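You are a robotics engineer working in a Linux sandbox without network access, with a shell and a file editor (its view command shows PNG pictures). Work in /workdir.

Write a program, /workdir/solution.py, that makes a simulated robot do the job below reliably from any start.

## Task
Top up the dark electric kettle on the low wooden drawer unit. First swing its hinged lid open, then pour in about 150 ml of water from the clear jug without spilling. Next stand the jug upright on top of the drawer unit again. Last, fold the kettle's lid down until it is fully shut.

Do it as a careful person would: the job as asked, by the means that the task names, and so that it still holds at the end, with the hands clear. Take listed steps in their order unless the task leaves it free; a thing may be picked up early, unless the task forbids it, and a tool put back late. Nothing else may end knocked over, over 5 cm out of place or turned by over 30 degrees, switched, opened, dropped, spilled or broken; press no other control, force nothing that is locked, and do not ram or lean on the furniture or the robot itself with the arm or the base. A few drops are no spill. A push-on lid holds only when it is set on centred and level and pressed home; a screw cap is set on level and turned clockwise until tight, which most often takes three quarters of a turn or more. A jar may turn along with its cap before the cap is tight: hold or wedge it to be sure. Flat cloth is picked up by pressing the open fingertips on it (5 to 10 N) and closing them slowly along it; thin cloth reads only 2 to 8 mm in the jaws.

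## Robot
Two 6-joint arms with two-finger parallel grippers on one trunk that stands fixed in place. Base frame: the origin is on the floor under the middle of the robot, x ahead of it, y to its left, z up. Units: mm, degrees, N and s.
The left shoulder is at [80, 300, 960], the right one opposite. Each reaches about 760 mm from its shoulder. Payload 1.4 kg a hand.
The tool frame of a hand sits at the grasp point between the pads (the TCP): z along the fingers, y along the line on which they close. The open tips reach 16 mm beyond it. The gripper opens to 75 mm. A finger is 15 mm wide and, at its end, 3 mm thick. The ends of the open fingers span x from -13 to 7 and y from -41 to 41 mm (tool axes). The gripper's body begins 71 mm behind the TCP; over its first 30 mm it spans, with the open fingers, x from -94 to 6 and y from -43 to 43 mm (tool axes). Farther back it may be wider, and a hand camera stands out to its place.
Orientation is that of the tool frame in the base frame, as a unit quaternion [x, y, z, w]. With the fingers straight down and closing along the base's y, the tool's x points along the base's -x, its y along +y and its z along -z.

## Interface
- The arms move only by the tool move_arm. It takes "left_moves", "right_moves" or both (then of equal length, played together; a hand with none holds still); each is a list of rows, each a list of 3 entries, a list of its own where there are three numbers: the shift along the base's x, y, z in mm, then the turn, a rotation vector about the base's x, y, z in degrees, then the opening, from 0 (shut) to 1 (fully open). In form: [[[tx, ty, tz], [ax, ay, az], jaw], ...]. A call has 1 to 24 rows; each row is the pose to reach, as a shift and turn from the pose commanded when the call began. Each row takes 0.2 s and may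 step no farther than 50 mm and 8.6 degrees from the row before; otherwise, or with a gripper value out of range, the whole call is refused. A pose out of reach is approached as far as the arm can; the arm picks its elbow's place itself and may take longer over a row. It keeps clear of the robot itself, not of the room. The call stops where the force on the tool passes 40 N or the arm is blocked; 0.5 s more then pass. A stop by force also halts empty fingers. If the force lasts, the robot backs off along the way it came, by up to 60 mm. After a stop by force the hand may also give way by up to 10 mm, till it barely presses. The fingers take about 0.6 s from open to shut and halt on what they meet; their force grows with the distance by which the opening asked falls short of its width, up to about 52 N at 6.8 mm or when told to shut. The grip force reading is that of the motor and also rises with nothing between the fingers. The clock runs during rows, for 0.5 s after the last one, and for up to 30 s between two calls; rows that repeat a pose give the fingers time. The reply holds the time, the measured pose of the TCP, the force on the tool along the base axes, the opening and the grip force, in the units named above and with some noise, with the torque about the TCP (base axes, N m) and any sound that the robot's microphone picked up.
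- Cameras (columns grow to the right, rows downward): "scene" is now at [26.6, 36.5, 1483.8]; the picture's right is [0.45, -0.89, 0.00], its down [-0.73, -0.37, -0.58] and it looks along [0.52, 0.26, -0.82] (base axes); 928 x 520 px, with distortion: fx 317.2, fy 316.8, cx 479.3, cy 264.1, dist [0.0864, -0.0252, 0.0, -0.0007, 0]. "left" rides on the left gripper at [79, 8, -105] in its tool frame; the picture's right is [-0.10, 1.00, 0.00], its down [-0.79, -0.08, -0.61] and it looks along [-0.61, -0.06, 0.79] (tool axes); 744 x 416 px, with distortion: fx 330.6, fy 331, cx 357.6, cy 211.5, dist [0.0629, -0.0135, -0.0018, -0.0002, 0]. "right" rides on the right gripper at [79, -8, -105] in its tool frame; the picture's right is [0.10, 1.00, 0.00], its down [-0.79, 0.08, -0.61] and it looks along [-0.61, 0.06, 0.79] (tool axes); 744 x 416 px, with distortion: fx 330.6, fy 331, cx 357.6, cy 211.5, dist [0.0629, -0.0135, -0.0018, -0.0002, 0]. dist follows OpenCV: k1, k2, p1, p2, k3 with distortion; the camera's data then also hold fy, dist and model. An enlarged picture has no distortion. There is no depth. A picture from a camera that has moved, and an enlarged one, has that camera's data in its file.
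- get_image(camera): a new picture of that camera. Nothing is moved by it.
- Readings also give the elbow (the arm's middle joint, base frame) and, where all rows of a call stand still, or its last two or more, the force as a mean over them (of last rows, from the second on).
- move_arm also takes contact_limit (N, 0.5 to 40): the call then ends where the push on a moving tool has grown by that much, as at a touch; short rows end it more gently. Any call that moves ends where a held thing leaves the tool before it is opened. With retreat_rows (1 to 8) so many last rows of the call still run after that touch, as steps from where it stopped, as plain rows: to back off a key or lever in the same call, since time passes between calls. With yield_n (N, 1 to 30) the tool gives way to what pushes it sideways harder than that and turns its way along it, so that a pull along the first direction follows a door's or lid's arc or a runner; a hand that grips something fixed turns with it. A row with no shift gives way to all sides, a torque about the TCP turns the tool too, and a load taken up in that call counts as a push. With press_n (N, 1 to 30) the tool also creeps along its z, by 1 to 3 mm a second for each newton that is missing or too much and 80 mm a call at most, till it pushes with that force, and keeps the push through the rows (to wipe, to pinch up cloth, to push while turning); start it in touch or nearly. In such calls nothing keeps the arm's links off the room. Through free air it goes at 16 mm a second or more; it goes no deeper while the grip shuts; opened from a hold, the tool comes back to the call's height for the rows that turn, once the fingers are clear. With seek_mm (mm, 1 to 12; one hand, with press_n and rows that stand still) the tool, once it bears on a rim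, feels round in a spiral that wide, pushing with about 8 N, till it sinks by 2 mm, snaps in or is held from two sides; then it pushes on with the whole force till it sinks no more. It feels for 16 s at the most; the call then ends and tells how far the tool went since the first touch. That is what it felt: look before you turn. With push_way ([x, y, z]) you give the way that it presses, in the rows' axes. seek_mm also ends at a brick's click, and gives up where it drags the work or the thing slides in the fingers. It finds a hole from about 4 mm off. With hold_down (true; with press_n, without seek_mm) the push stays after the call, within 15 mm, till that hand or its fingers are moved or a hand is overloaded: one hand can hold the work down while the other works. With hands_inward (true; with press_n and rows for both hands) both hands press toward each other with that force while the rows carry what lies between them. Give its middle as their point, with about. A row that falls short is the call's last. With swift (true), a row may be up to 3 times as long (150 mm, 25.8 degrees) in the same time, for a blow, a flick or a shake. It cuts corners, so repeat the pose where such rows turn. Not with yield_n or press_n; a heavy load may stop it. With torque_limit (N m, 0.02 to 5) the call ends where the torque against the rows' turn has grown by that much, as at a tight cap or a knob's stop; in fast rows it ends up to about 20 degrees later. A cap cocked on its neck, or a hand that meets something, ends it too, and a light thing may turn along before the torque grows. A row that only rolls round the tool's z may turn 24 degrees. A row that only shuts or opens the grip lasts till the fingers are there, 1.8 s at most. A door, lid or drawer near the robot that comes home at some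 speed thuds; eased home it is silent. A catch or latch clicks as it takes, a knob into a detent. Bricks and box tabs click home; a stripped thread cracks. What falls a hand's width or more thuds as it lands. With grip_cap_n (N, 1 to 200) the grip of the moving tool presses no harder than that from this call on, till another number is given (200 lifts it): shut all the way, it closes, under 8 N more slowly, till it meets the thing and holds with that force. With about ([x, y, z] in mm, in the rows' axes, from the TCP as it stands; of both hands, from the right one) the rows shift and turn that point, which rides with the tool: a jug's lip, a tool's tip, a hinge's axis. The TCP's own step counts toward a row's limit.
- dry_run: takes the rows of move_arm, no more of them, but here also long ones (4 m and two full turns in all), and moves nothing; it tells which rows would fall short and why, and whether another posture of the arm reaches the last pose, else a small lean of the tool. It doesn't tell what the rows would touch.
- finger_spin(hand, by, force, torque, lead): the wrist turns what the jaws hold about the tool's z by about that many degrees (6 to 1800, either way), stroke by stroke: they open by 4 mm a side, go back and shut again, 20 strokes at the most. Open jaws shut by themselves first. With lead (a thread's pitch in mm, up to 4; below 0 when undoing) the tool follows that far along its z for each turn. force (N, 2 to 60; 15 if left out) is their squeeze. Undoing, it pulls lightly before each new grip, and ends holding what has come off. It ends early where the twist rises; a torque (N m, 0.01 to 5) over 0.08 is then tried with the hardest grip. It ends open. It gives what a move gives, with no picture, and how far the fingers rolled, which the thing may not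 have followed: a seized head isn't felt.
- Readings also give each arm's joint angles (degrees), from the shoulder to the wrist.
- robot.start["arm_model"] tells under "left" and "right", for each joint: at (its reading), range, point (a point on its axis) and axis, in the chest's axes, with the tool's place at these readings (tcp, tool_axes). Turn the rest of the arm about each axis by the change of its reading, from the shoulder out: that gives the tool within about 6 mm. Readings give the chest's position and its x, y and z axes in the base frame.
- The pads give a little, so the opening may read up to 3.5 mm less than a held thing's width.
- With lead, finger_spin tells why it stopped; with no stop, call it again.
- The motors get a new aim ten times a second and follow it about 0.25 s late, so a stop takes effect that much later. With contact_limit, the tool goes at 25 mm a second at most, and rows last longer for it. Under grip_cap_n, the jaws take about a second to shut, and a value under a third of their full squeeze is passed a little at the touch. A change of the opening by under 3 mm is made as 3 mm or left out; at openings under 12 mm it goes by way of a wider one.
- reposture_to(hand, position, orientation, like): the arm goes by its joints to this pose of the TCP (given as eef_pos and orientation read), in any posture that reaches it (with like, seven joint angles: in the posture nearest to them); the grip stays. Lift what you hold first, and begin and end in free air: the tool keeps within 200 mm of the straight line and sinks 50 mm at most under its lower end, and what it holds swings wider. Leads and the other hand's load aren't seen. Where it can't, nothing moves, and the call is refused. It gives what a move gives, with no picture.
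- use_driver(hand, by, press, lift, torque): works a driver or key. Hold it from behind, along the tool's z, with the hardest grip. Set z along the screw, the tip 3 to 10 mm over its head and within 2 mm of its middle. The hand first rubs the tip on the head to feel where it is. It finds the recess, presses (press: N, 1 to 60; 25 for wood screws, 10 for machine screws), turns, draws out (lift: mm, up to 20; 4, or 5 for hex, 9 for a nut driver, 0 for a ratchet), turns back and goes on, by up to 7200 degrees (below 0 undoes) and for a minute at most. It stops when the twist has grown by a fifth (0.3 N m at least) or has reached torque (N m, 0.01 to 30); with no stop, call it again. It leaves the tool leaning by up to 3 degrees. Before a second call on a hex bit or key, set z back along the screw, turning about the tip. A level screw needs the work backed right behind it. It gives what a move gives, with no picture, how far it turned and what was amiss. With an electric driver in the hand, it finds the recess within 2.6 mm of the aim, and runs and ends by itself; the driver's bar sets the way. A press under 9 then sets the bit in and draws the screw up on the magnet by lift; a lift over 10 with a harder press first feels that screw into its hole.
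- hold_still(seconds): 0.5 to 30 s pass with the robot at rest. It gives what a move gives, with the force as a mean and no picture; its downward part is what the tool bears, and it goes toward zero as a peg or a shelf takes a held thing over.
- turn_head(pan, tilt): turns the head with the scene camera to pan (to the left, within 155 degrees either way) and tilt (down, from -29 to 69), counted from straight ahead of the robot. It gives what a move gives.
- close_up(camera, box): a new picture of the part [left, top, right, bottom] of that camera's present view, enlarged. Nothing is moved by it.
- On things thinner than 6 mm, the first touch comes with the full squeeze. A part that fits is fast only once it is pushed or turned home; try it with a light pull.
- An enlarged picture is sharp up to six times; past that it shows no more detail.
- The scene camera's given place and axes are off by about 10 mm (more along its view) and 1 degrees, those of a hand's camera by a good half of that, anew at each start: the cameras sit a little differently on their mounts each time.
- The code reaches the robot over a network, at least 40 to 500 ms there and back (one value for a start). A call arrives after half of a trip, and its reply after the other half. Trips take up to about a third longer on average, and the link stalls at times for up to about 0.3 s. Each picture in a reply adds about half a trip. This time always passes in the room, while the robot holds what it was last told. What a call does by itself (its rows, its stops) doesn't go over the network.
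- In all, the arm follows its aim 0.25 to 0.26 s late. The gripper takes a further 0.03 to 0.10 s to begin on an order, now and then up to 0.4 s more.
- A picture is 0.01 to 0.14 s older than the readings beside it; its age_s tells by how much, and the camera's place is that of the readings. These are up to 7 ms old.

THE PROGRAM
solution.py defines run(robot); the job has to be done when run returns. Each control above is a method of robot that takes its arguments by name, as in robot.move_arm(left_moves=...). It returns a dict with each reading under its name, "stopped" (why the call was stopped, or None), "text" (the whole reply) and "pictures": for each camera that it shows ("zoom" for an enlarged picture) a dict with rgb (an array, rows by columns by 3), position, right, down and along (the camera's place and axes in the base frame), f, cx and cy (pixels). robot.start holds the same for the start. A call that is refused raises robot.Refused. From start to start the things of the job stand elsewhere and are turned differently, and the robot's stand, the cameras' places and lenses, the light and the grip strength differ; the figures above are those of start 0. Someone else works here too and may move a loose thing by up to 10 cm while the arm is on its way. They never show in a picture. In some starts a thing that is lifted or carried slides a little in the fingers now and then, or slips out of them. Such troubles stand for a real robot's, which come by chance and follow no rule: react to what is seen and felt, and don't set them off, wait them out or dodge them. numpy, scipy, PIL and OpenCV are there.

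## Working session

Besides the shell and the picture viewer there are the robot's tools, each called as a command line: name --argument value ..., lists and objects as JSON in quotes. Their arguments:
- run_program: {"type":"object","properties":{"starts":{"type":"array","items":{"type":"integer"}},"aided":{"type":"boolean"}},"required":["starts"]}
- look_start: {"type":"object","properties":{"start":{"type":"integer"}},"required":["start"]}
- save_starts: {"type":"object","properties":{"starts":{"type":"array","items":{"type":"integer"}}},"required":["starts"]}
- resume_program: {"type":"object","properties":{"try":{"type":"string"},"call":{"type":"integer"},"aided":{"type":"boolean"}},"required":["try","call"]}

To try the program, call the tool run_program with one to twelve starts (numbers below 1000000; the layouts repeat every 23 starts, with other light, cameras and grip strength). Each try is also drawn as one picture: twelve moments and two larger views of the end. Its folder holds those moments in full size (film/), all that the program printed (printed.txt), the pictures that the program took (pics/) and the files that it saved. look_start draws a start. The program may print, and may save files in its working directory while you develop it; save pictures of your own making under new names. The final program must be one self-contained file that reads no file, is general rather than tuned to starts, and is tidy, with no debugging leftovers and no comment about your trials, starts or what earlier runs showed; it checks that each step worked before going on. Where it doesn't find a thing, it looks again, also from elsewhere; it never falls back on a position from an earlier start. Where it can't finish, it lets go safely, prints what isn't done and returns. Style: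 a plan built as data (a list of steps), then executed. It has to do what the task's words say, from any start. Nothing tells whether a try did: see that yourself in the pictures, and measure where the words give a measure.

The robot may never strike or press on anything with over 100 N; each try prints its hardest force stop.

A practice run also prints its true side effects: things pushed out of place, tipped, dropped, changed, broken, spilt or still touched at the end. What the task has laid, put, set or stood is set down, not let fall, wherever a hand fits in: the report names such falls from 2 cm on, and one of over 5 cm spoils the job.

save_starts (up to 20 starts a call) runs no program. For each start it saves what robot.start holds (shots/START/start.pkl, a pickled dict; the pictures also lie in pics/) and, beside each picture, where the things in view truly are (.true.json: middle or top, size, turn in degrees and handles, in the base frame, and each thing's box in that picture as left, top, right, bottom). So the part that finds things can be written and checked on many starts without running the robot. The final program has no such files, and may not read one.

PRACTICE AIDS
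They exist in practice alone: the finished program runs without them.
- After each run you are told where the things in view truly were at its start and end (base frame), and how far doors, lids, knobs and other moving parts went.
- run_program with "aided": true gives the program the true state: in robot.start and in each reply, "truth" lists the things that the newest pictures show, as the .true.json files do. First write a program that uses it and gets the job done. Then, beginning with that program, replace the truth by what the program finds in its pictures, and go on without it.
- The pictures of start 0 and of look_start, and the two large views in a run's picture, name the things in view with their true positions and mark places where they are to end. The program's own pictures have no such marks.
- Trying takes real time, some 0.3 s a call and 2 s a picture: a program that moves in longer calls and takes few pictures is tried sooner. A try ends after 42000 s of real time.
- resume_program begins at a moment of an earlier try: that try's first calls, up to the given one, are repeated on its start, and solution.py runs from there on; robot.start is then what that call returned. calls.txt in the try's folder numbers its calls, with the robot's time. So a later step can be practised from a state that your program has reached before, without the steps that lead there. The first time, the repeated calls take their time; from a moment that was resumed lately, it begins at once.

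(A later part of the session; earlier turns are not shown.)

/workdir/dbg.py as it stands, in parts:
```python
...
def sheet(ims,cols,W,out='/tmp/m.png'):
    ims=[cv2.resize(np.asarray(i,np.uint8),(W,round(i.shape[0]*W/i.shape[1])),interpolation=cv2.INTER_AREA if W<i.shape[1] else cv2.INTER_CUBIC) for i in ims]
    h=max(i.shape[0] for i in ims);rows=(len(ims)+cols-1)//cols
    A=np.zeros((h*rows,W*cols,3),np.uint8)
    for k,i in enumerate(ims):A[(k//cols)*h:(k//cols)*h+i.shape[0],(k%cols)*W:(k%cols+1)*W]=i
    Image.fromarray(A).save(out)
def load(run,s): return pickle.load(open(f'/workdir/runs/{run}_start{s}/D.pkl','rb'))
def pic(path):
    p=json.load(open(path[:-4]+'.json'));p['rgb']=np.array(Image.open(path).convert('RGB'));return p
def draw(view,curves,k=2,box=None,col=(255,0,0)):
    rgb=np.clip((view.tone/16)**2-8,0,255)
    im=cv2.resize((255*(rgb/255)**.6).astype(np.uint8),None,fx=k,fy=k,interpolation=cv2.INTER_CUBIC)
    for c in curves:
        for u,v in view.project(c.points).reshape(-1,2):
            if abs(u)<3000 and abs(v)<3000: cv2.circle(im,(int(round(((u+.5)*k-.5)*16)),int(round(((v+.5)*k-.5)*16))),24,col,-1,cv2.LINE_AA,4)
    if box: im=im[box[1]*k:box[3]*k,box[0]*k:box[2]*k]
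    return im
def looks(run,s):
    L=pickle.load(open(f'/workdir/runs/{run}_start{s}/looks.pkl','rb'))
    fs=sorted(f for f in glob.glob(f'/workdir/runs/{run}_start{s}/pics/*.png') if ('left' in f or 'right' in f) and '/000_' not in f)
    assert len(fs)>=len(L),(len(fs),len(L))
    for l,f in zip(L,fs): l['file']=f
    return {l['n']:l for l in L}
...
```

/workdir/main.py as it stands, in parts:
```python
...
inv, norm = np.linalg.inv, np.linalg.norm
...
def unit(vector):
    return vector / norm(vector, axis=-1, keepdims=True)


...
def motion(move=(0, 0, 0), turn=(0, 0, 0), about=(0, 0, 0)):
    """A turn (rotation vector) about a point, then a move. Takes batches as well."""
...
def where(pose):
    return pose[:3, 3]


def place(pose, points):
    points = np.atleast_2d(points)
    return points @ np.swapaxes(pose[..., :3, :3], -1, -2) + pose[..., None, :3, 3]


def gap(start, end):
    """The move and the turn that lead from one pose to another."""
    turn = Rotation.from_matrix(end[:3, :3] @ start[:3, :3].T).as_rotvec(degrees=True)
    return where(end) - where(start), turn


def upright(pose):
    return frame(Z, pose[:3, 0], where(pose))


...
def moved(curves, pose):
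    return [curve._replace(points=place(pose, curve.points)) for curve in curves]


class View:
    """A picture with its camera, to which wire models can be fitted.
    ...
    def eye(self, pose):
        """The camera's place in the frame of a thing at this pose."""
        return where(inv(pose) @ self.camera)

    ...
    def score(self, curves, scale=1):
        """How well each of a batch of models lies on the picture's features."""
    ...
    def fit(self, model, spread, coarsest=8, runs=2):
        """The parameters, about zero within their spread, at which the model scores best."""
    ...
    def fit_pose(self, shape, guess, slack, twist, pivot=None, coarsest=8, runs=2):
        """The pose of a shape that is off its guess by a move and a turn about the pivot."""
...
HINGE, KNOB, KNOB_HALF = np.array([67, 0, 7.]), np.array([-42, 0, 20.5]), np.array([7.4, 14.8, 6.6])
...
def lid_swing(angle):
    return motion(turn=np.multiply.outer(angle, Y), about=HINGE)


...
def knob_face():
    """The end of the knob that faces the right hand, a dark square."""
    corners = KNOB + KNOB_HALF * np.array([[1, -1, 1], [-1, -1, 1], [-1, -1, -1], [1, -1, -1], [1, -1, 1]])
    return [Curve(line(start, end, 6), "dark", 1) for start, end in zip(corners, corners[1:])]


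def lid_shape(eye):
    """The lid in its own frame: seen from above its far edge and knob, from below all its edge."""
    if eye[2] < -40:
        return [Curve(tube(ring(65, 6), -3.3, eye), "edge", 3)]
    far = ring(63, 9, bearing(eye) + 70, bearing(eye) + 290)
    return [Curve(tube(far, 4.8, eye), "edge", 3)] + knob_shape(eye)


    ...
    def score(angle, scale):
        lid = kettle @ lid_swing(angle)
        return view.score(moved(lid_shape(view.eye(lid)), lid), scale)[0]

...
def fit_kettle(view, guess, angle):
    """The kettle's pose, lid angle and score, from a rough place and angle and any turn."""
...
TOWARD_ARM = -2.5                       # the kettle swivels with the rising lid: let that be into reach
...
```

View /tmp/m.png

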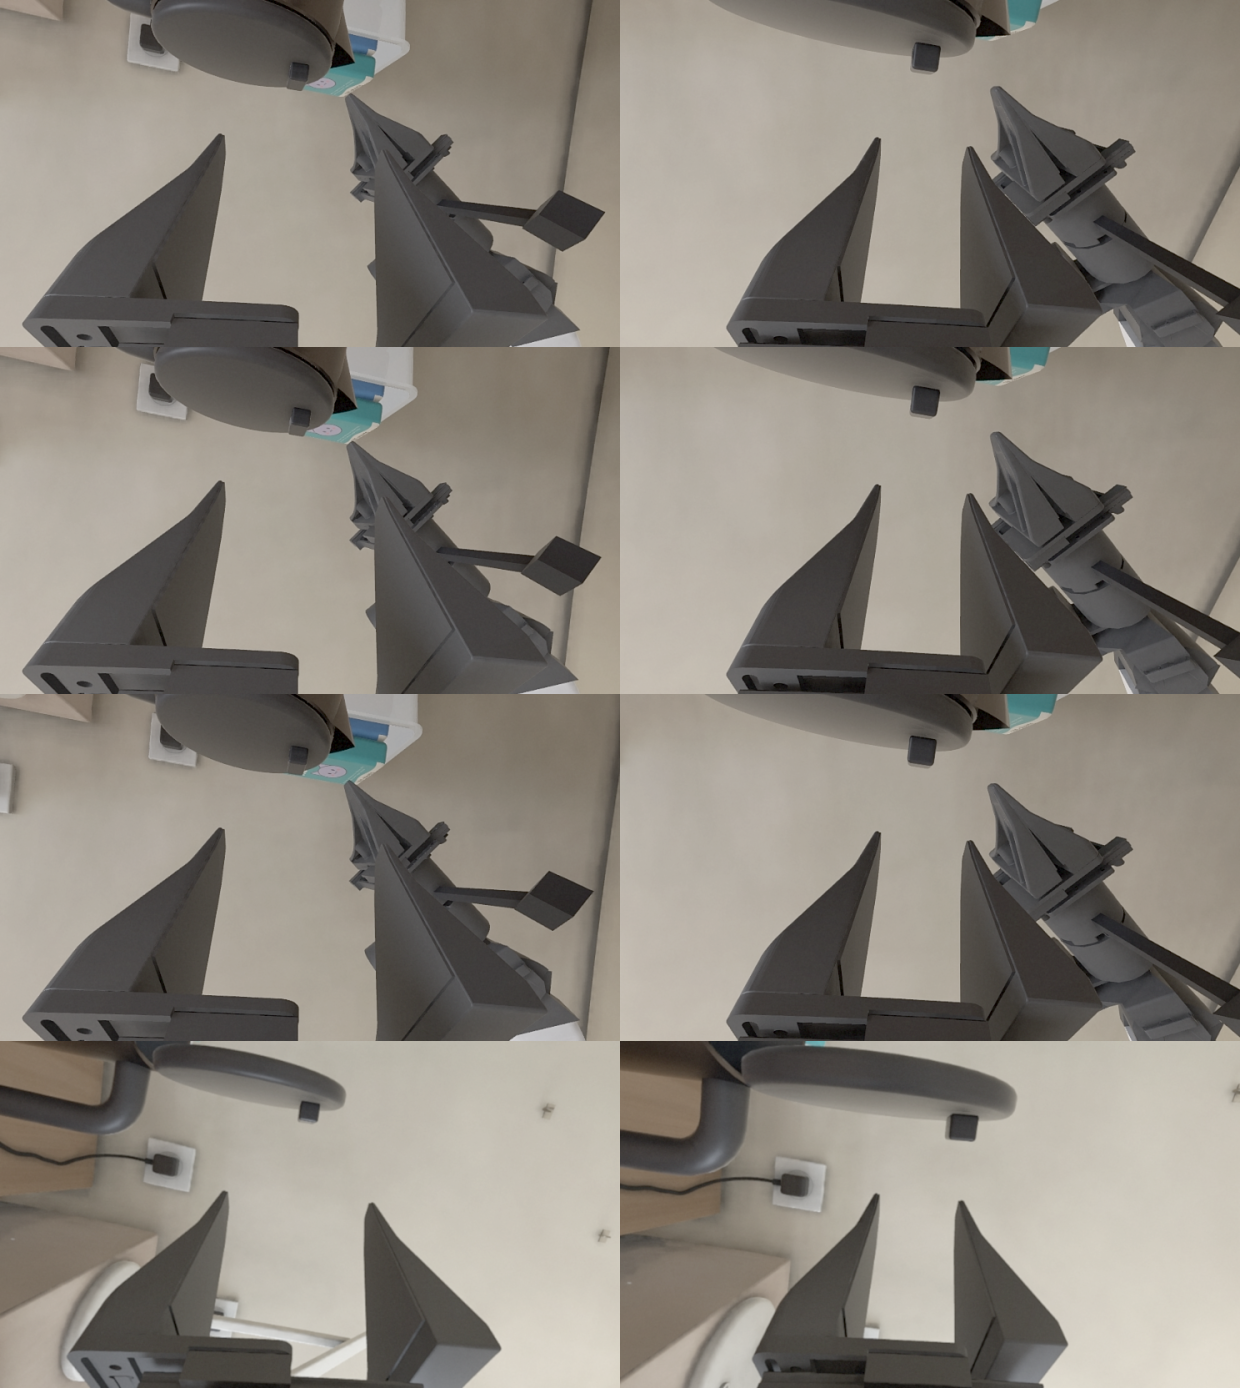

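```bash
cd /workdir && cat runs/035_start111/printed.txt; for n in 144 151; do cut -c1-170 runs/035_start111/pics/${n}_right.json; echo; done; sed -n 112,136p runs/035_start111/calls.txt | tr '\n' ';'; echo; grep -A16 '>> grip_knob' runs/036_start111/log.txt | cut -c1-110 ; grep -A14 '>> grip_knob' runs/036_start103/log.txt | cut -c1-110; ls runs/035_start111 runs/035_start111/film
```

```text
Setback: the fingers missed the lid's knob.
Stopped, as the kettle is nowhere to be seen. Not done: shut the lid.
{"position": [544.6, -250.1, 924.1], "right": [-0.1896, 0.1185, 0.9747], "down": [0.5416, -0.8154, 0.2044], "along": [0.819, 0.5666, 0.0905], "f": 330.6, "cx": 357.6, "cy

{"position": [571.4, -189.3, 916.8], "right": [-0.1177, 0.1167, 0.9862], "down": [0.5473, -0.8211, 0.1624], "along": [0.8287, 0.5588, 0.0327], "f": 330.6, "cx": 357.6, "c

112 204.9 s get_image;113 205.3 s close_up;114 206.2 s close_up;115 208.1 s turn_head;116 208.4 s get_image;117 209.0 s close_up;118 216.1 s move_arm;119 216.4 s get_image;120 218.4 s move_arm;121 219.6 s move_arm;122 220.8 s move_arm;123 222.0 s move_arm;124 223.1 s move_arm;125 223.4 s get_image;126 225.8 s move_arm;127 227.0 s move_arm;128 228.2 s move_arm;129 229.4 s move_arm;130 230.5 s move_arm;131 233.3 s move_arm;132 235.7 s move_arm;133 237.7 s move_arm;134 239.9 s move_arm;135 245.3 s move_arm;136 246.6 s turn_head;
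>> grip_knob #12
   #13 t22.4 r n19 P 511.6 -61.9 869.9 F -7.5 -3.6 1.1 w75.1 | lid -0.0 K 621.0 -32.0 719.0 t0 y-40.0 J 441.0 
   look #14 right
   look #15 right
   knob sc 0.70 shift 4.2 0.0 26.4
   fit lid_shape sc 0.55 move 0.4 1.9 -2.8 turn -1.5 4.0 0.1
   #16 t25.7 r n6 P 556.5 -7.9 881.2 F -4.0 -2.9 1.6 w41.1 | lid -0.0 K 621.0 -32.0 719.0 t0 y-40.0 J 441.0 64
   #17 t26.9 r n2 P 557.5 -8.5 883.0 F -2.3 -0.1 -1.3 w41.1 | lid -0.0 K 621.0 -32.0 719.0 t0 y-40.0 J 441.0 6
   look #18 right
   knob sc 0.72 shift 3.0 0.0 2.4
   #19 t29.4 r n6 P 576.9 11.3 848.9 F -6.0 -2.6 4.0 w41.1 | lid -0.0 K 621.0 -32.0 719.0 t0 y-40.0 J 441.0 64
   #20 t31.0 r n4 P 578.0 11.5 842.2 F -5.5 -3.0 4.2 w41.1 | lid -0.0 K 621.0 -32.0 719.0 t0 y-40.0 J 441.0 64
   #21 t33.4 r n7 P 577.5 12.6 843.0 F -3.5 -2.4 2.4 w14.4 | lid 0.0 K 622.0 -32.0 719.0 t0 y-40.0 J 441.0 64.
<< grip_knob None lid 0.1 V None offL 13.6 -6.6 33.6 offR 6.3 -3.6 27.5 skew -3.4 1.1 1.2 |  lid 0.0 K 622.0 -
>> unlatch_lid #21
   #22 t35.0 l n4 P 537.9 37.2 833.8 F -1.6 1.5 1.1 w0.0 | lid 0.0 K 621.0 -32.0 719.0 t0 y-40.0 J 441.0 64.0 
   #23 t36.2 l n2 P 536.5 37.7 832.7 F 1.0 -0.5 -1.6 w0.0 | lid 0.0 K 621.0 -32.0 719.0 t0 y-40.0 J 441.0 64.0
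--
>> grip_knob #119
   #120 t222.1 r n22 P 651.9 -171.1 937.2 F -7.4 0.3 1.5 w74.7 | lid 84.9 K 622.0 -31.0 719.0 t1 y-38.0 J 471.
   look #121 right
   knob sc 0.67 shift -4.2 0.0 3.0
   #122 t224.2 r n4 P 672.7 -129.7 941.6 F -12.9 -0.9 1.8 w41.8 | lid 84.9 K 622.0 -31.0 719.0 t1 y-38.0 J 471
   #123 t225.4 r n2 P 673.4 -129.9 943.2 F 3.4 0.0 0.1 w41.8 | lid 84.9 K 622.0 -31.0 719.0 t1 y-38.0 J 471.0 
   #124 t226.5 r n2 P 673.3 -129.9 935.9 F 4.4 -0.9 -1.3 w41.8 | lid 84.9 K 622.0 -31.0 719.0 t1 y-38.0 J 471.
   #125 t227.7 r n2 P 673.4 -129.5 939.0 F 3.3 0.6 -2.8 w41.8 | lid 84.9 K 622.0 -31.0 719.0 t1 y-38.0 J 471.0
   look #126 right
   knob sc 0.67 shift -1.8 -0.0 -1.2
   #127 t230.8 r n9 P 672.5 -66.6 932.2 F 5.4 0.5 -2.0 w41.8 | lid 84.9 K 622.0 -31.0 719.0 t1 y-38.0 J 471.0 
   #128 t231.9 r n2 P 673.7 -66.5 934.8 F -1.3 -0.2 0.2 w41.8 | lid 84.9 K 622.0 -31.0 719.0 t1 y-38.0 J 471.0
   #129 t233.3 r n3 P 669.7 -62.0 933.3 F 9.8 1.3 -2.5 w41.8 | lid 84.8 K 622.0 -31.0 719.0 t1 y-38.0 J 471.0 
   #130 t235.7 r n7 P 668.7 -60.5 936.1 F 4.3 0.2 -0.6 w14.4 | lid 84.3 K 622.0 -31.0 719.0 t1 y-38.0 J 471.0 
<< grip_knob None lid 82.4 V 93.7 offL 13.6 -6.6 33.6 offR 7.0 -4.2 33.7 skew -1.2 -0.5 1.5 |  lid 84.3 K 622.
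>> lower_lid #130
   #131 t237.9 r n7 P 668.5 -60.4 936.2 F 6.7 0.2 0.2 w14.4 | lid 84.0 K 622.0 -31.0 719.0 t1 y-38.0 J 471.0 5
>> grip_knob #10
   #11 t20.3 r n19 P 432.3 -79.9 921.7 F 0.4 -1.0 1.2 w75.0 | lid -0.0 K 551.0 -32.0 719.0 t0 y-40.0 J 390.0 9
   look #12 right
   look #13 right
   knob sc 0.59 shift -5.4 0.0 -21.0
   fit lid_shape sc 0.48 move -6.5 -10.6 2.5 turn 0.2 2.5 -1.2
   #14 t23.2 r n5 P 460.9 -32.2 893.3 F 1.2 -0.2 2.8 w41.0 | lid -0.0 K 551.0 -32.0 719.0 t0 y-40.0 J 390.0 94
   look #15 right
   knob sc 0.64 shift -3.0 -0.0 -6.0
   #16 t25.7 r n7 P 476.6 -8.5 847.5 F -1.8 -1.6 2.1 w41.0 | lid -0.0 K 551.0 -32.0 719.0 t0 y-40.0 J 390.0 94
   #17 t26.9 r n2 P 477.0 -6.5 848.9 F -2.2 -1.3 2.5 w41.0 | lid -0.0 K 551.0 -32.0 719.0 t0 y-40.0 J 390.0 94
   #18 t28.0 r n2 P 479.3 -8.0 850.4 F 0.2 1.9 -3.0 w41.0 | lid -0.0 K 551.0 -32.0 719.0 t0 y-40.0 J 390.0 94.
   #19 t29.1 r n2 P 477.7 -8.4 849.7 F 1.9 1.6 -2.0 w41.0 | lid -0.0 K 551.0 -32.0 719.0 t0 y-40.0 J 390.0 94.
   #20 t30.5 r n3 P 477.5 -5.5 845.9 F -2.9 -2.6 3.2 w41.0 | lid -0.0 K 551.0 -32.0 719.0 t0 y-40.0 J 390.0 94
   #21 t32.8 r n7 P 480.8 -7.7 848.1 F -1.5 -1.0 3.2 w14.1 | lid -0.0 K 550.0 -31.0 720.0 t0 y-40.0 J 390.0 94
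--
>> grip_knob #109
   #110 t197.4 r n23 P 552.8 -192.0 936.7 F -5.1 0.7 1.8 w75.0 | lid 84.9 K 550.0 -32.0 719.0 t0 y-40.0 J 416.
   look #111 right
   knob sc 0.66 shift -13.8 0.0 0.6
   #112 t199.8 r n6 P 584.7 -132.9 949.8 F -2.7 0.5 1.1 w41.0 | lid 84.9 K 550.0 -32.0 719.0 t0 y-40.0 J 416.0
   #113 t200.9 r n2 P 585.3 -132.0 948.1 F -5.6 -0.8 1.8 w41.0 | lid 84.9 K 550.0 -32.0 719.0 t0 y-40.0 J 416.
   look #114 right
   knob sc 0.63 shift -2.4 -0.0 0.0
   #115 t203.3 r n7 P 576.1 -84.9 944.0 F 4.4 0.6 -1.8 w41.0 | lid 84.9 K 550.0 -32.0 719.0 t0 y-40.0 J 416.0 
   #116 t204.4 r n2 P 575.0 -85.3 946.0 F 3.5 -0.2 -1.9 w41.0 | lid 84.9 K 550.0 -32.0 719.0 t0 y-40.0 J 416.0
   #117 t205.8 r n3 P 569.2 -80.5 945.3 F 5.2 -0.9 -1.4 w41.0 | lid 82.3 K 550.0 -32.0 719.0 t0 y-40.0 J 416.0
   #118 t208.2 r n7 P 568.6 -80.6 942.2 F 3.1 0.2 0.1 w14.1 | lid 83.3 K 550.0 -32.0 720.0 t1 y-41.0 J 416.0 8
<< grip_knob None lid 84.6 V 51.8 offL 21.0 18.8 -25.6 offR -13.5 -5.8 -6.9 skew 1.2 2.3 0.3 |  lid 83.3 K 550
>> lower_lid #118
   #119 t210.3 r n7 P 568.5 -80.6 942.1 F 3.1 0.6 0.4 w14.5 | lid 83.4 K 550.0 -32.0 720.0 t1 y-41.0 J 416.0 8
runs/035_start111:
calls.txt
film
film.png
pics
printed.txt
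solution.py

runs/035_start111/film:
00_0s.png
01_23s.png
02_41s.png
03_63s.png
04_85s.png
05_112s.png
06_121s.png
07_146s.png
08_185s.png
09_220s.png
10_247s.png
11_277s.png
```

```bash
cd /workdir && cat k1.py; cat > n5.py <<'E'
from dbg import *
D=pickle.load(open('/tmp/knobs.pkl','rb'))
for c in D:
    if c['ang']>30: print(c['run'],c['s'],c['s']%23,c['ok'],*[l['q'] for l in c['looks']],where(inv(c['lid2'])@c['looks'][1]['tool']))
st=pickle.load(open(glob.glob('shots/*/start.pkl')[0],'rb'));print(st['arm_model']['right']['range'])
E
python n5.py
```

```text
from dbg import *
class L0:
    def __init__(s,st): s.state=st
st=pickle.load(open(sorted(glob.glob('shots/*/start.pkl'))[0],'rb'))
def arms():
    k=L0(dict(st));return Arm(k,'left'),Arm(k,'right')
def walk(arm,poses,q=None):
    q=arm.joints() if q is None else q;out=[]
    for P in poses:
        worst=0
        for p in path(arm.chain(q)[0],P):
            q,m=arm.solve(off_trunk(p),q);worst=max(worst,m)
        out.append((q.copy(),worst))
    return out
def KP(x,y,yaw=-40): return motion([x,y,822],Z*yaw)
if __name__=='__main__':
    l,r=arms();print(r.range.T)
    for K in (KP(533,-17),KP(603,-17),KP(568,19)):
        for ang in (0,84):
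            lid=K@lid_swing(ang)
            for nm,P in (('old',lid@motion([0,-100,62])@ON_KNOB),('new',lid@motion([0,-90,62])@motion(turn=X*-15,about=where(ON_KNOB))@ON_KNOB),('grip',lid@ON_KNOB)):
                q,m=walk(r,[P])[-1];print(where(K)[:2],ang,nm,q,'%.1f'%m)
029 39 16 True [ -4.1  51.6  86.1 -34.3  13.8  68.6] [  1.4  55.1  80.9 -35.7  19.6  72.3] [-42.1 -47.8  66.9]
029 40 17 True [  0.1  54.2  81.6 -35.2  21.8  70.2] [  5.3  58.2  73.6 -33.4  28.   72.8] [-42.4 -46.5  69.3]
029 41 18 True [ -5.3  61.8  75.3 -35.2   9.4  72.3] [  1.6  69.7  58.2 -30.2  16.4  77.2] [-38.  -19.5  67.9]
029 43 20 True [ -2.9  64.7  56.1 -16.1  15.3  65.5] [ 2.  79.7 28.1 -6.1 20.8 69.4] [-39.  -36.2  64.7]
029 44 21 True [ -5.7  55.9  85.1 -42.2  12.2  76.5] [  1.5  63.8  69.6 -37.7  19.2  79.3] [-41.3 -22.   68.4]
029 45 22 True [ -5.1  52.9  86.4 -37.6  12.4  71.2] [  1.2  58.9  75.5 -37.9  19.4  76.8] [-42.6 -33.8  69.2]
030 28 5 True [ -3.6  48.1  87.  -29.9  13.5  65.5] [  2.8  56.8  76.  -32.5  20.7  70.7] [-41.9 -31.2  73.9]
030 31 8 True [ -5.2  58.4  79.9 -36.9  11.3  72.6] [  2.   63.6  69.2 -35.8  18.9  77. ] [-43.8 -25.7  66.3]
030 35 12 True [ -5.3  56.5  81.6 -34.3  10.6  70.2] [  1.2  63.   68.5 -33.   17.6  75.6] [-40.4 -28.9  67.7]
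032 47 1 True [ -4.8  62.7  68.8 -30.8  16.4  72.7] [  0.5  67.5  56.  -27.6  21.7  77.1] [-41.1 -41.4  71.6]
032 49 3 True [ -4.7  52.6  88.  -39.1  14.4  71.1] [  1.6  58.2  77.6 -38.5  20.7  75.9] [-40.1 -34.4  68.7]
032 50 4 True [ -4.8  46.1  93.3 -36.6  15.1  69.1] [  2.1  52.4  85.  -39.3  22.5  74.4] [-38.6 -34.2  68.8]
032 51 5 True [ -3.5  54.   82.8 -37.5  13.3  75.4] [  2.8  59.5  74.8 -37.6  19.7  78.2] [-41.2 -36.   73. ]
032 53 7 True [ -0.7  57.9  76.1 -37.9  17.9  79.1] [  4.8  63.9  64.8 -33.9  23.6  80.4] [-39.3 -39.5  65.9]
032 58 12 True [ -4.9  55.1  85.  -38.2  13.6  70.6] [  1.1  60.1  73.6 -35.4  20.   74.3] [-42.3 -33.9  68.3]
032 66 20 False [ -3.4  60.6  68.3 -26.   16.   69.6] [ -0.1  65.4  57.5 -23.4  19.9  72.9] [-39.2 -56.5  72.2]
032 66 20 True [ -2.8  59.9  64.9 -15.7  15.   59.3] [  2.   67.9  49.1 -14.8  21.3  65.8] [-40.1 -38.6  70.9]
033 65 19 True [ -4.2  76.2  41.9 -18.3  12.6  76. ] [-0.2 88.2 18.3 -9.9 16.6 78.6] [-43.9 -52.1  73.3]
033 66 20 True [ -3.   64.3  56.5 -16.7  15.2  66.1] [ 2.3 81.1 26.4 -8.2 21.1 71.5] [-40.2 -29.6  63.8]
033 70 1 False [ -2.9  88.1  22.2 -14.8   8.3  79.3] [ -2.3  86.1  24.  -13.    7.1  77.7] [ -28.2 -100.4   61.2]
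033 76 7 True [ -0.1  57.9  75.9 -37.9  17.9  79.2] [  6.4  65.7  61.1 -32.5  24.6  80.8] [-39.3 -31.3  64.7]
033 88 19 True [ -5.9  64.4  66.1 -28.7  13.9  71.5] [ -0.   71.9  48.4 -22.   20.4  75.3] [-41.3 -31.4  70.9]
033 89 20 True [-2.9 71.3 39.8 -1.2 10.9 60.6] [ 0.6 86.1 16.  -0.4 15.7 69. ] [-41.2 -53.6  61.2]
034 42 19 True [ -4.5  75.8  42.6 -18.7  12.   75.1] [-0.5 90.3 18.  -7.3 15.5 78.6] [-19.4 -53.4  66.8]
034 70 1 True [ -4.1  65.1  64.  -31.7  16.8  77.8] [  1.9  74.7  42.8 -21.8  22.6  79.6] [-41.3 -30.5  68.3]
034 74 5 True [ -4.3  50.2  91.3 -44.5  15.5  78.8] [  2.5  57.7  79.5 -42.5  21.8  80.9] [-40.6 -30.4  74. ]
034 76 7 True [  0.3  54.6  82.7 -42.4  22.1  79.9] [  6.5  62.4  67.4 -35.6  28.1  81.2] [-41.1 -31.1  66. ]
034 81 12 True [ -6.5  53.2  92.4 -48.7  14.9  78.3] [  0.2  58.4  80.4 -43.6  21.6  80. ] [-42.1 -30.3  69.1]
034 89 20 True [ -5.1  65.1  63.4 -29.5  14.9  76.7] [  1.4  71.8  48.3 -24.3  21.3  79.7] [-39.  -31.6  67.6]
036 103 11 True [ -7.5  50.2  95.7 -46.1  12.2  75.2] [ -0.4  54.2  85.7 -43.7  19.1  79.1] [-40.8 -30.7  68.6]
036 110 18 False [ -6.   61.   78.6 -38.3  11.1  71.4] [  0.4  65.7  66.3 -34.7  17.6  75.8] [-38.  -30.7  71.9]
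036 111 19 True [ -4.2  71.6  49.7 -18.8  14.4  70.9] [ -0.1  79.8  33.7 -14.6  18.9  74.6] [-39.9 -51.7  70.4]
[[-148.0, 173.0], [-88.0, 118.0], [0.0, 0.0], [2.0, 175.0], [-88.0, 88.0], [2.0, 178.0], [-118.0, 118.0]]
```

```bash
cd /workdir && for r in 034_start42 033_start89 033_start65; do echo $r; grep -A18 '>> grip_knob' runs/$r/log.txt | cut -c1-100 | tail -19 | grep -B30 '<< grip_knob'; done
```

```text
034_start42
>> grip_knob #110
   #111 t219.2 r n23 P 655.4 -174.7 937.8 F 6.4 -0.2 0.0 w74.4 | lid 85.0 K 622.0 -31.0 719.0 t1 y-3
   look #112 right
   knob sc 0.68 shift -1.8 -0.0 2.4
   #113 t221.6 r n4 P 672.0 -132.2 948.8 F -1.3 0.2 1.8 w41.5 | lid 85.0 K 622.0 -31.0 719.0 t1 y-37
   #114 t222.9 r n2 P 670.9 -134.6 926.1 F -1.2 0.1 1.0 w41.5 | lid 85.0 K 622.0 -31.0 719.0 t1 y-37
   #115 t224.2 r n2 P 670.0 -133.7 920.2 F 0.2 0.5 -0.7 w41.5 | lid 85.0 K 622.0 -31.0 719.0 t1 y-37
   #116 t225.6 r n2 P 670.3 -134.1 918.2 F 2.4 0.4 -0.4 w41.5 | lid 85.0 K 622.0 -31.0 719.0 t1 y-37
   #117 t226.9 r n2 P 670.5 -133.9 915.3 F 2.6 0.4 -1.4 w41.5 | lid 85.0 K 622.0 -31.0 719.0 t1 y-37
   look #118 right
   knob sc 0.58 shift -1.8 0.0 -1.8
   #119 t230.2 r n9 P 670.5 -70.1 918.4 F 2.1 0.3 -2.2 w41.5 | lid 81.2 K 622.0 -31.0 719.0 t1 y-37.
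   #120 t231.6 r n2 P 671.3 -70.2 930.1 F 6.8 0.4 -2.4 w41.5 | lid 81.2 K 622.0 -31.0 719.0 t1 y-37.
   #121 t232.9 r n2 P 670.7 -70.2 933.3 F 9.4 0.8 -1.7 w41.5 | lid 81.2 K 622.0 -31.0 719.0 t1 y-37.
   #122 t234.3 r n2 P 670.2 -70.1 935.9 F 12.0 0.6 -2.5 w41.5 | lid 81.2 K 622.0 -31.0 719.0 t1 y-37
   #123 t235.8 r n3 P 664.8 -65.9 933.3 F 8.6 0.7 -2.1 w41.5 | lid 81.2 K 622.0 -31.0 719.0 t1 y-37.
   #124 t238.3 r n7 P 664.5 -65.8 937.2 F 5.9 0.6 -0.3 w14.3 | lid 82.2 K 622.0 -31.0 719.0 t0 y-37.
<< grip_knob None lid 85.0 V 113.7 offL 17.7 7.1 -14.1 offR -1.8 -3.0 -13.5 skew -1.5 0.5 2.0 |  lid
033_start89
>> grip_knob #113
   #114 t187.1 r n22 P 644.6 -159.1 969.4 F 3.5 -1.2 1.6 w74.5 | lid 84.9 K 623.0 -31.0 719.0 t1 y-3
   look #115 right
   knob sc 0.63 shift 15.0 0.0 12.0
   #116 t188.8 r n4 P 668.6 -123.6 955.7 F -2.1 -1.2 2.1 w41.6 | lid 84.9 K 623.0 -31.0 719.0 t1 y-3
   #117 t189.9 r n2 P 668.5 -122.4 953.9 F -2.1 -0.4 1.6 w41.6 | lid 84.9 K 623.0 -31.0 719.0 t1 y-3
   look #118 right
   knob sc 0.64 shift -1.8 -0.0 5.4
   #119 t192.6 r n8 P 672.5 -62.0 944.8 F 8.0 -0.1 -2.7 w41.6 | lid 84.9 K 623.0 -31.0 719.0 t1 y-36
   #120 t193.6 r n2 P 672.7 -62.2 946.3 F 5.6 0.2 -2.0 w41.6 | lid 84.9 K 623.0 -31.0 719.0 t1 y-36.
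   #121 t194.7 r n2 P 672.3 -62.1 949.8 F 9.9 1.1 -2.0 w41.6 | lid 84.9 K 623.0 -31.0 719.0 t1 y-36.
   #122 t195.9 r n3 P 667.3 -58.9 949.0 F 11.0 1.3 -3.5 w41.6 | lid 84.9 K 623.0 -31.0 719.0 t1 y-36
   #123 t198.2 r n7 P 665.6 -57.5 954.4 F 1.2 0.2 -0.2 w14.3 | lid 84.4 K 623.0 -31.0 719.0 t1 y-36.
<< grip_knob None lid 80.1 V 78.2 offL -15.8 -7.9 20.5 offR 5.3 -10.5 24.5 skew 3.6 0.2 1.7 |  lid 8
033_start65
>> grip_knob #107
   #108 t188.7 r n23 P 657.7 -172.2 938.2 F -8.6 -0.1 1.5 w74.6 | lid 84.5 K 623.0 -31.0 719.0 t1 y-
   look #109 right
   knob sc 0.67 shift -0.6 0.0 1.8
   #110 t190.5 r n4 P 675.2 -129.8 943.7 F -2.1 -0.7 2.3 w41.5 | lid 84.5 K 623.0 -31.0 719.0 t1 y-3
   #111 t191.6 r n2 P 675.7 -131.9 931.9 F -1.5 1.1 1.2 w41.5 | lid 84.5 K 623.0 -31.0 719.0 t1 y-35
   #112 t192.7 r n2 P 675.0 -130.6 938.2 F -5.0 -1.1 2.1 w41.5 | lid 84.5 K 623.0 -31.0 719.0 t1 y-3
   look #113 right
   knob sc 0.66 shift 0.0 0.0 -4.8
   #114 t195.4 r n9 P 671.9 -64.0 928.9 F 12.5 0.8 -2.8 w41.5 | lid 84.5 K 623.0 -31.0 719.0 t1 y-35
   #115 t196.5 r n2 P 671.8 -63.1 931.7 F 5.2 1.4 -1.9 w41.5 | lid 84.5 K 623.0 -31.0 719.0 t1 y-35.
   #116 t197.6 r n2 P 671.2 -65.5 930.8 F 8.1 0.7 -3.3 w41.5 | lid 84.5 K 623.0 -31.0 719.0 t1 y-35.
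   #117 t198.8 r n2 P 670.4 -63.2 938.3 F 10.5 0.5 -3.6 w41.5 | lid 84.5 K 623.0 -31.0 719.0 t1 y-35
   #118 t199.8 r n2 P 672.2 -65.2 935.5 F 0.8 -0.2 0.8 w41.5 | lid 84.5 K 623.0 -31.0 719.0 t1 y-35.
   #119 t201.3 r n4 P 666.9 -61.3 927.2 F 11.8 1.0 -2.9 w41.5 | lid 83.3 K 623.0 -31.0 719.0 t1 y-35
   #120 t203.6 r n7 P 666.7 -61.1 936.1 F 2.6 -1.1 -0.1 w14.4 | lid 83.8 K 623.0 -31.0 719.0 t0 y-35
<< grip_knob None lid 85.0 V 115.9 offL 15.2 -17.8 -0.4 offR -3.6 -19.5 -2.7 skew -0.7 1.4 2.0 |  li
```

```bash
cd /workdir && ls runs/035_start103/film; sed -n 10,75p runs/035_start103/calls.txt | sed 's/move_arm/m/;s/get_image/IMG/' | tr '\n' ';'; cat > n6.py <<'E'
from dbg import *
fs=sorted(glob.glob('runs/035_start103/film/*.png'))[1:3]
ims=[np.array(Image.open(f).convert('RGB')) for f in fs];print(ims[0].shape)
sheet(ims,2,700)
E
python n6.py
```

```text
00_0s.png
01_18s.png
02_48s.png
03_77s.png
04_98s.png
05_126s.png
06_157s.png
07_184s.png
08_228s.png
09_291s.png
10_341s.png
11_386s.png
10 18.5 s m;11 18.7 s IMG;12 19.3 s IMG;13 21.3 s m;14 22.4 s m;15 22.7 s IMG;16 24.9 s m;17 26.1 s m;18 27.2 s m;19 28.5 s m;20 30.8 s m;21 32.8 s m;22 34.9 s m;23 38.9 s m;24 40.8 s m;25 43.0 s m;26 47.9 s m;27 49.1 s turn_head;28 49.4 s IMG;29 49.9 s close_up;30 55.9 s m;31 56.1 s IMG;32 58.8 s m;33 59.0 s IMG;34 64.2 s m;35 64.4 s IMG;36 66.5 s m;37 66.7 s IMG;38 69.0 s m;39 70.3 s m;40 72.8 s m;41 74.8 s m;42 76.9 s m;43 80.9 s m;44 82.8 s m;45 84.9 s m;46 90.1 s m;47 91.3 s turn_head;48 91.5 s IMG;49 92.0 s close_up;50 98.1 s m;51 98.3 s IMG;52 101.2 s m;53 101.4 s IMG;54 106.4 s m;55 106.6 s IMG;56 108.9 s m;57 109.1 s IMG;58 111.4 s m;59 112.5 s m;60 113.9 s m;61 116.2 s m;62 117.7 s m;63 118.8 s m;64 120.0 s m;65 121.1 s m;66 122.2 s m;67 123.8 s m;68 124.9 s m;69 126.0 s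 m;70 127.1 s m;71 128.3 s m;72 129.4 s m;73 130.5 s m;74 131.7 s m;75 132.8 s m;(400, 640, 3)
```

View /tmp/m.png

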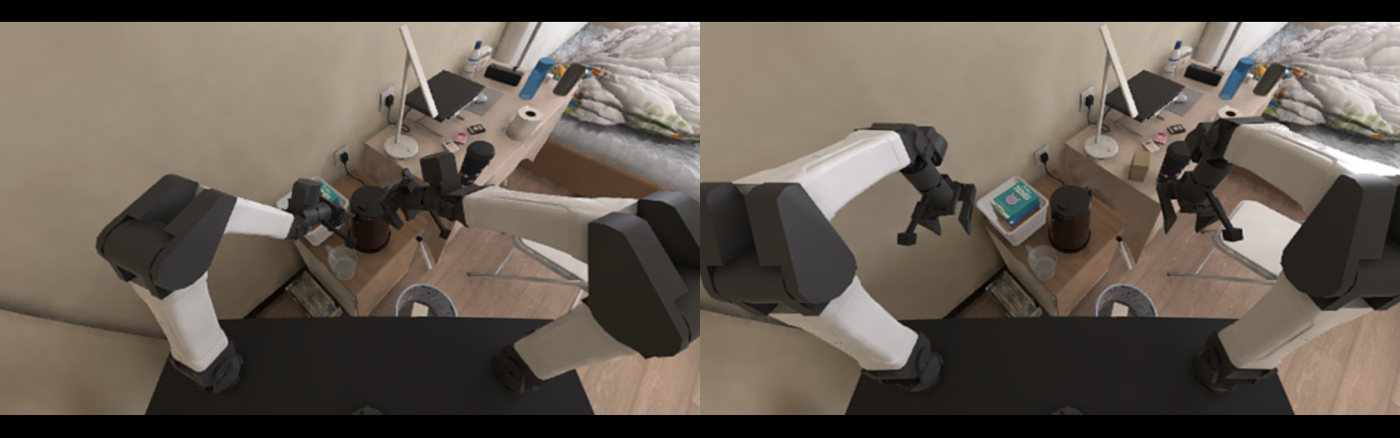

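```bash
cd /workdir && cat > n7.py <<'E'
from dbg import *
def fk(v,lid,span):
    axis=np.arange(-span,span,.6);sh=np.array(list(product(axis,[0],axis)))
    m=v.score(moved(knob_face(),lid@motion(sh)),2);print('  knob',m.max().round(2),sh[m.argmax()]);return lid@motion(sh[m.argmax()])
def fine(v,lid):
    face=KNOB-Y*KNOB_HALF[1];ray=unit(face-v.eye(lid))
    def pose(p): return lid@motion(p[...,:1]*X+p[...,1:2]*ray+p[...,2:3]*Z,p[...,3:]*Y,face)
    p,sc=v.fit(lambda p:moved(knob_face(),pose(p)),np.array([1,12,1,3]),2)
    return p,sc,pose(p)
l=looks('036',103)[13];given=View(pic(l['file'])).camera
corr=inv(given)@l['camera'];print('mount corr',where(corr))
d='runs/035_start103/pics/'
ims=[];off=np.zeros(3)
for z,a,b in ((3,15,18),(36,44,46),(62,70,72)):
    K,ang,sc=fit_kettle(View(pic(d+'%03d_zoom.png'%z)),l['kettle'],0);K=upright(K)
    v=View(pic(d+'%03d_right.png'%a));v.camera=v.camera@corr
    lid=fk(v,motion(off)@K@lid_swing(ang),45)
    knob=place(lid,KNOB)[0];seen,sc=v.fit_pose(lid_shape,lid,7,1.5,knob,4);print('  lidfit',sc,place(inv(lid)@seen,KNOB)[0]-KNOB,gap(lid,seen)[1])
    ims.append(draw(v,moved(lid_shape(v.eye(seen)),seen),3,(150,0,450,130)))
    lid=motion(place(seen,KNOB)[0]-knob,Z*TOWARD_ARM,knob)@lid
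    v=View(pic(d+'%03d_right.png'%b));v.camera=v.camera@corr
    lid=fk(v,lid,18);print('  fine',fine(v,lid)[:2],'eye',v.eye(lid),'knob',place(lid,KNOB))
    ims.append(draw(v,moved(lid_shape(v.eye(lid)),lid),3,(150,0,450,130)))
sheet(ims,2,700)
E
python n7.py
```

```text
mount corr [  3.1   4.1 -13.2]
  knob 0.59 [  0.6   0.  -27.6]
  lidfit 0.4608197680915329 [ 1.3 -7.7  2.8] [ 0.1  1.9 -0.1]
  knob 0.62 [-3.   0.  -5.4]
  fine (array([0.1, 3.8, 0.1, 1.6]), np.float64(0.6880224339609871)) eye [ -28.3 -173.4   39.2] knob [[479.7  -6.  840.6]]
  knob 0.58 [  0.   0. -27.]
  lidfit 0.4848640647778842 [ 0.6 -6.7  2.4] [-0.2  2.7  1.2]
  knob 0.63 [-2.4  0.  -6. ]
  fine (array([0.3, 4.1, 0. , 1.9]), np.float64(0.7078301827668146)) eye [ -30.4 -171.8   39.9] knob [[481.2  -3.8 840.4]]
  knob 0.62 [ -1.8   0.  -26.4]
  lidfit 0.5166487151000446 [ 0.6 -5.1  1.8] [ 0.1  2.5 -0.7]
  knob 0.63 [-2.4  0.  -5.4]
  fine (array([ 0.3,  3.6, -0.1,  2.2]), np.float64(0.6933197760042862)) eye [ -37.5 -173.2   39.4] knob [[481.3  -1.3 841.1]]
```

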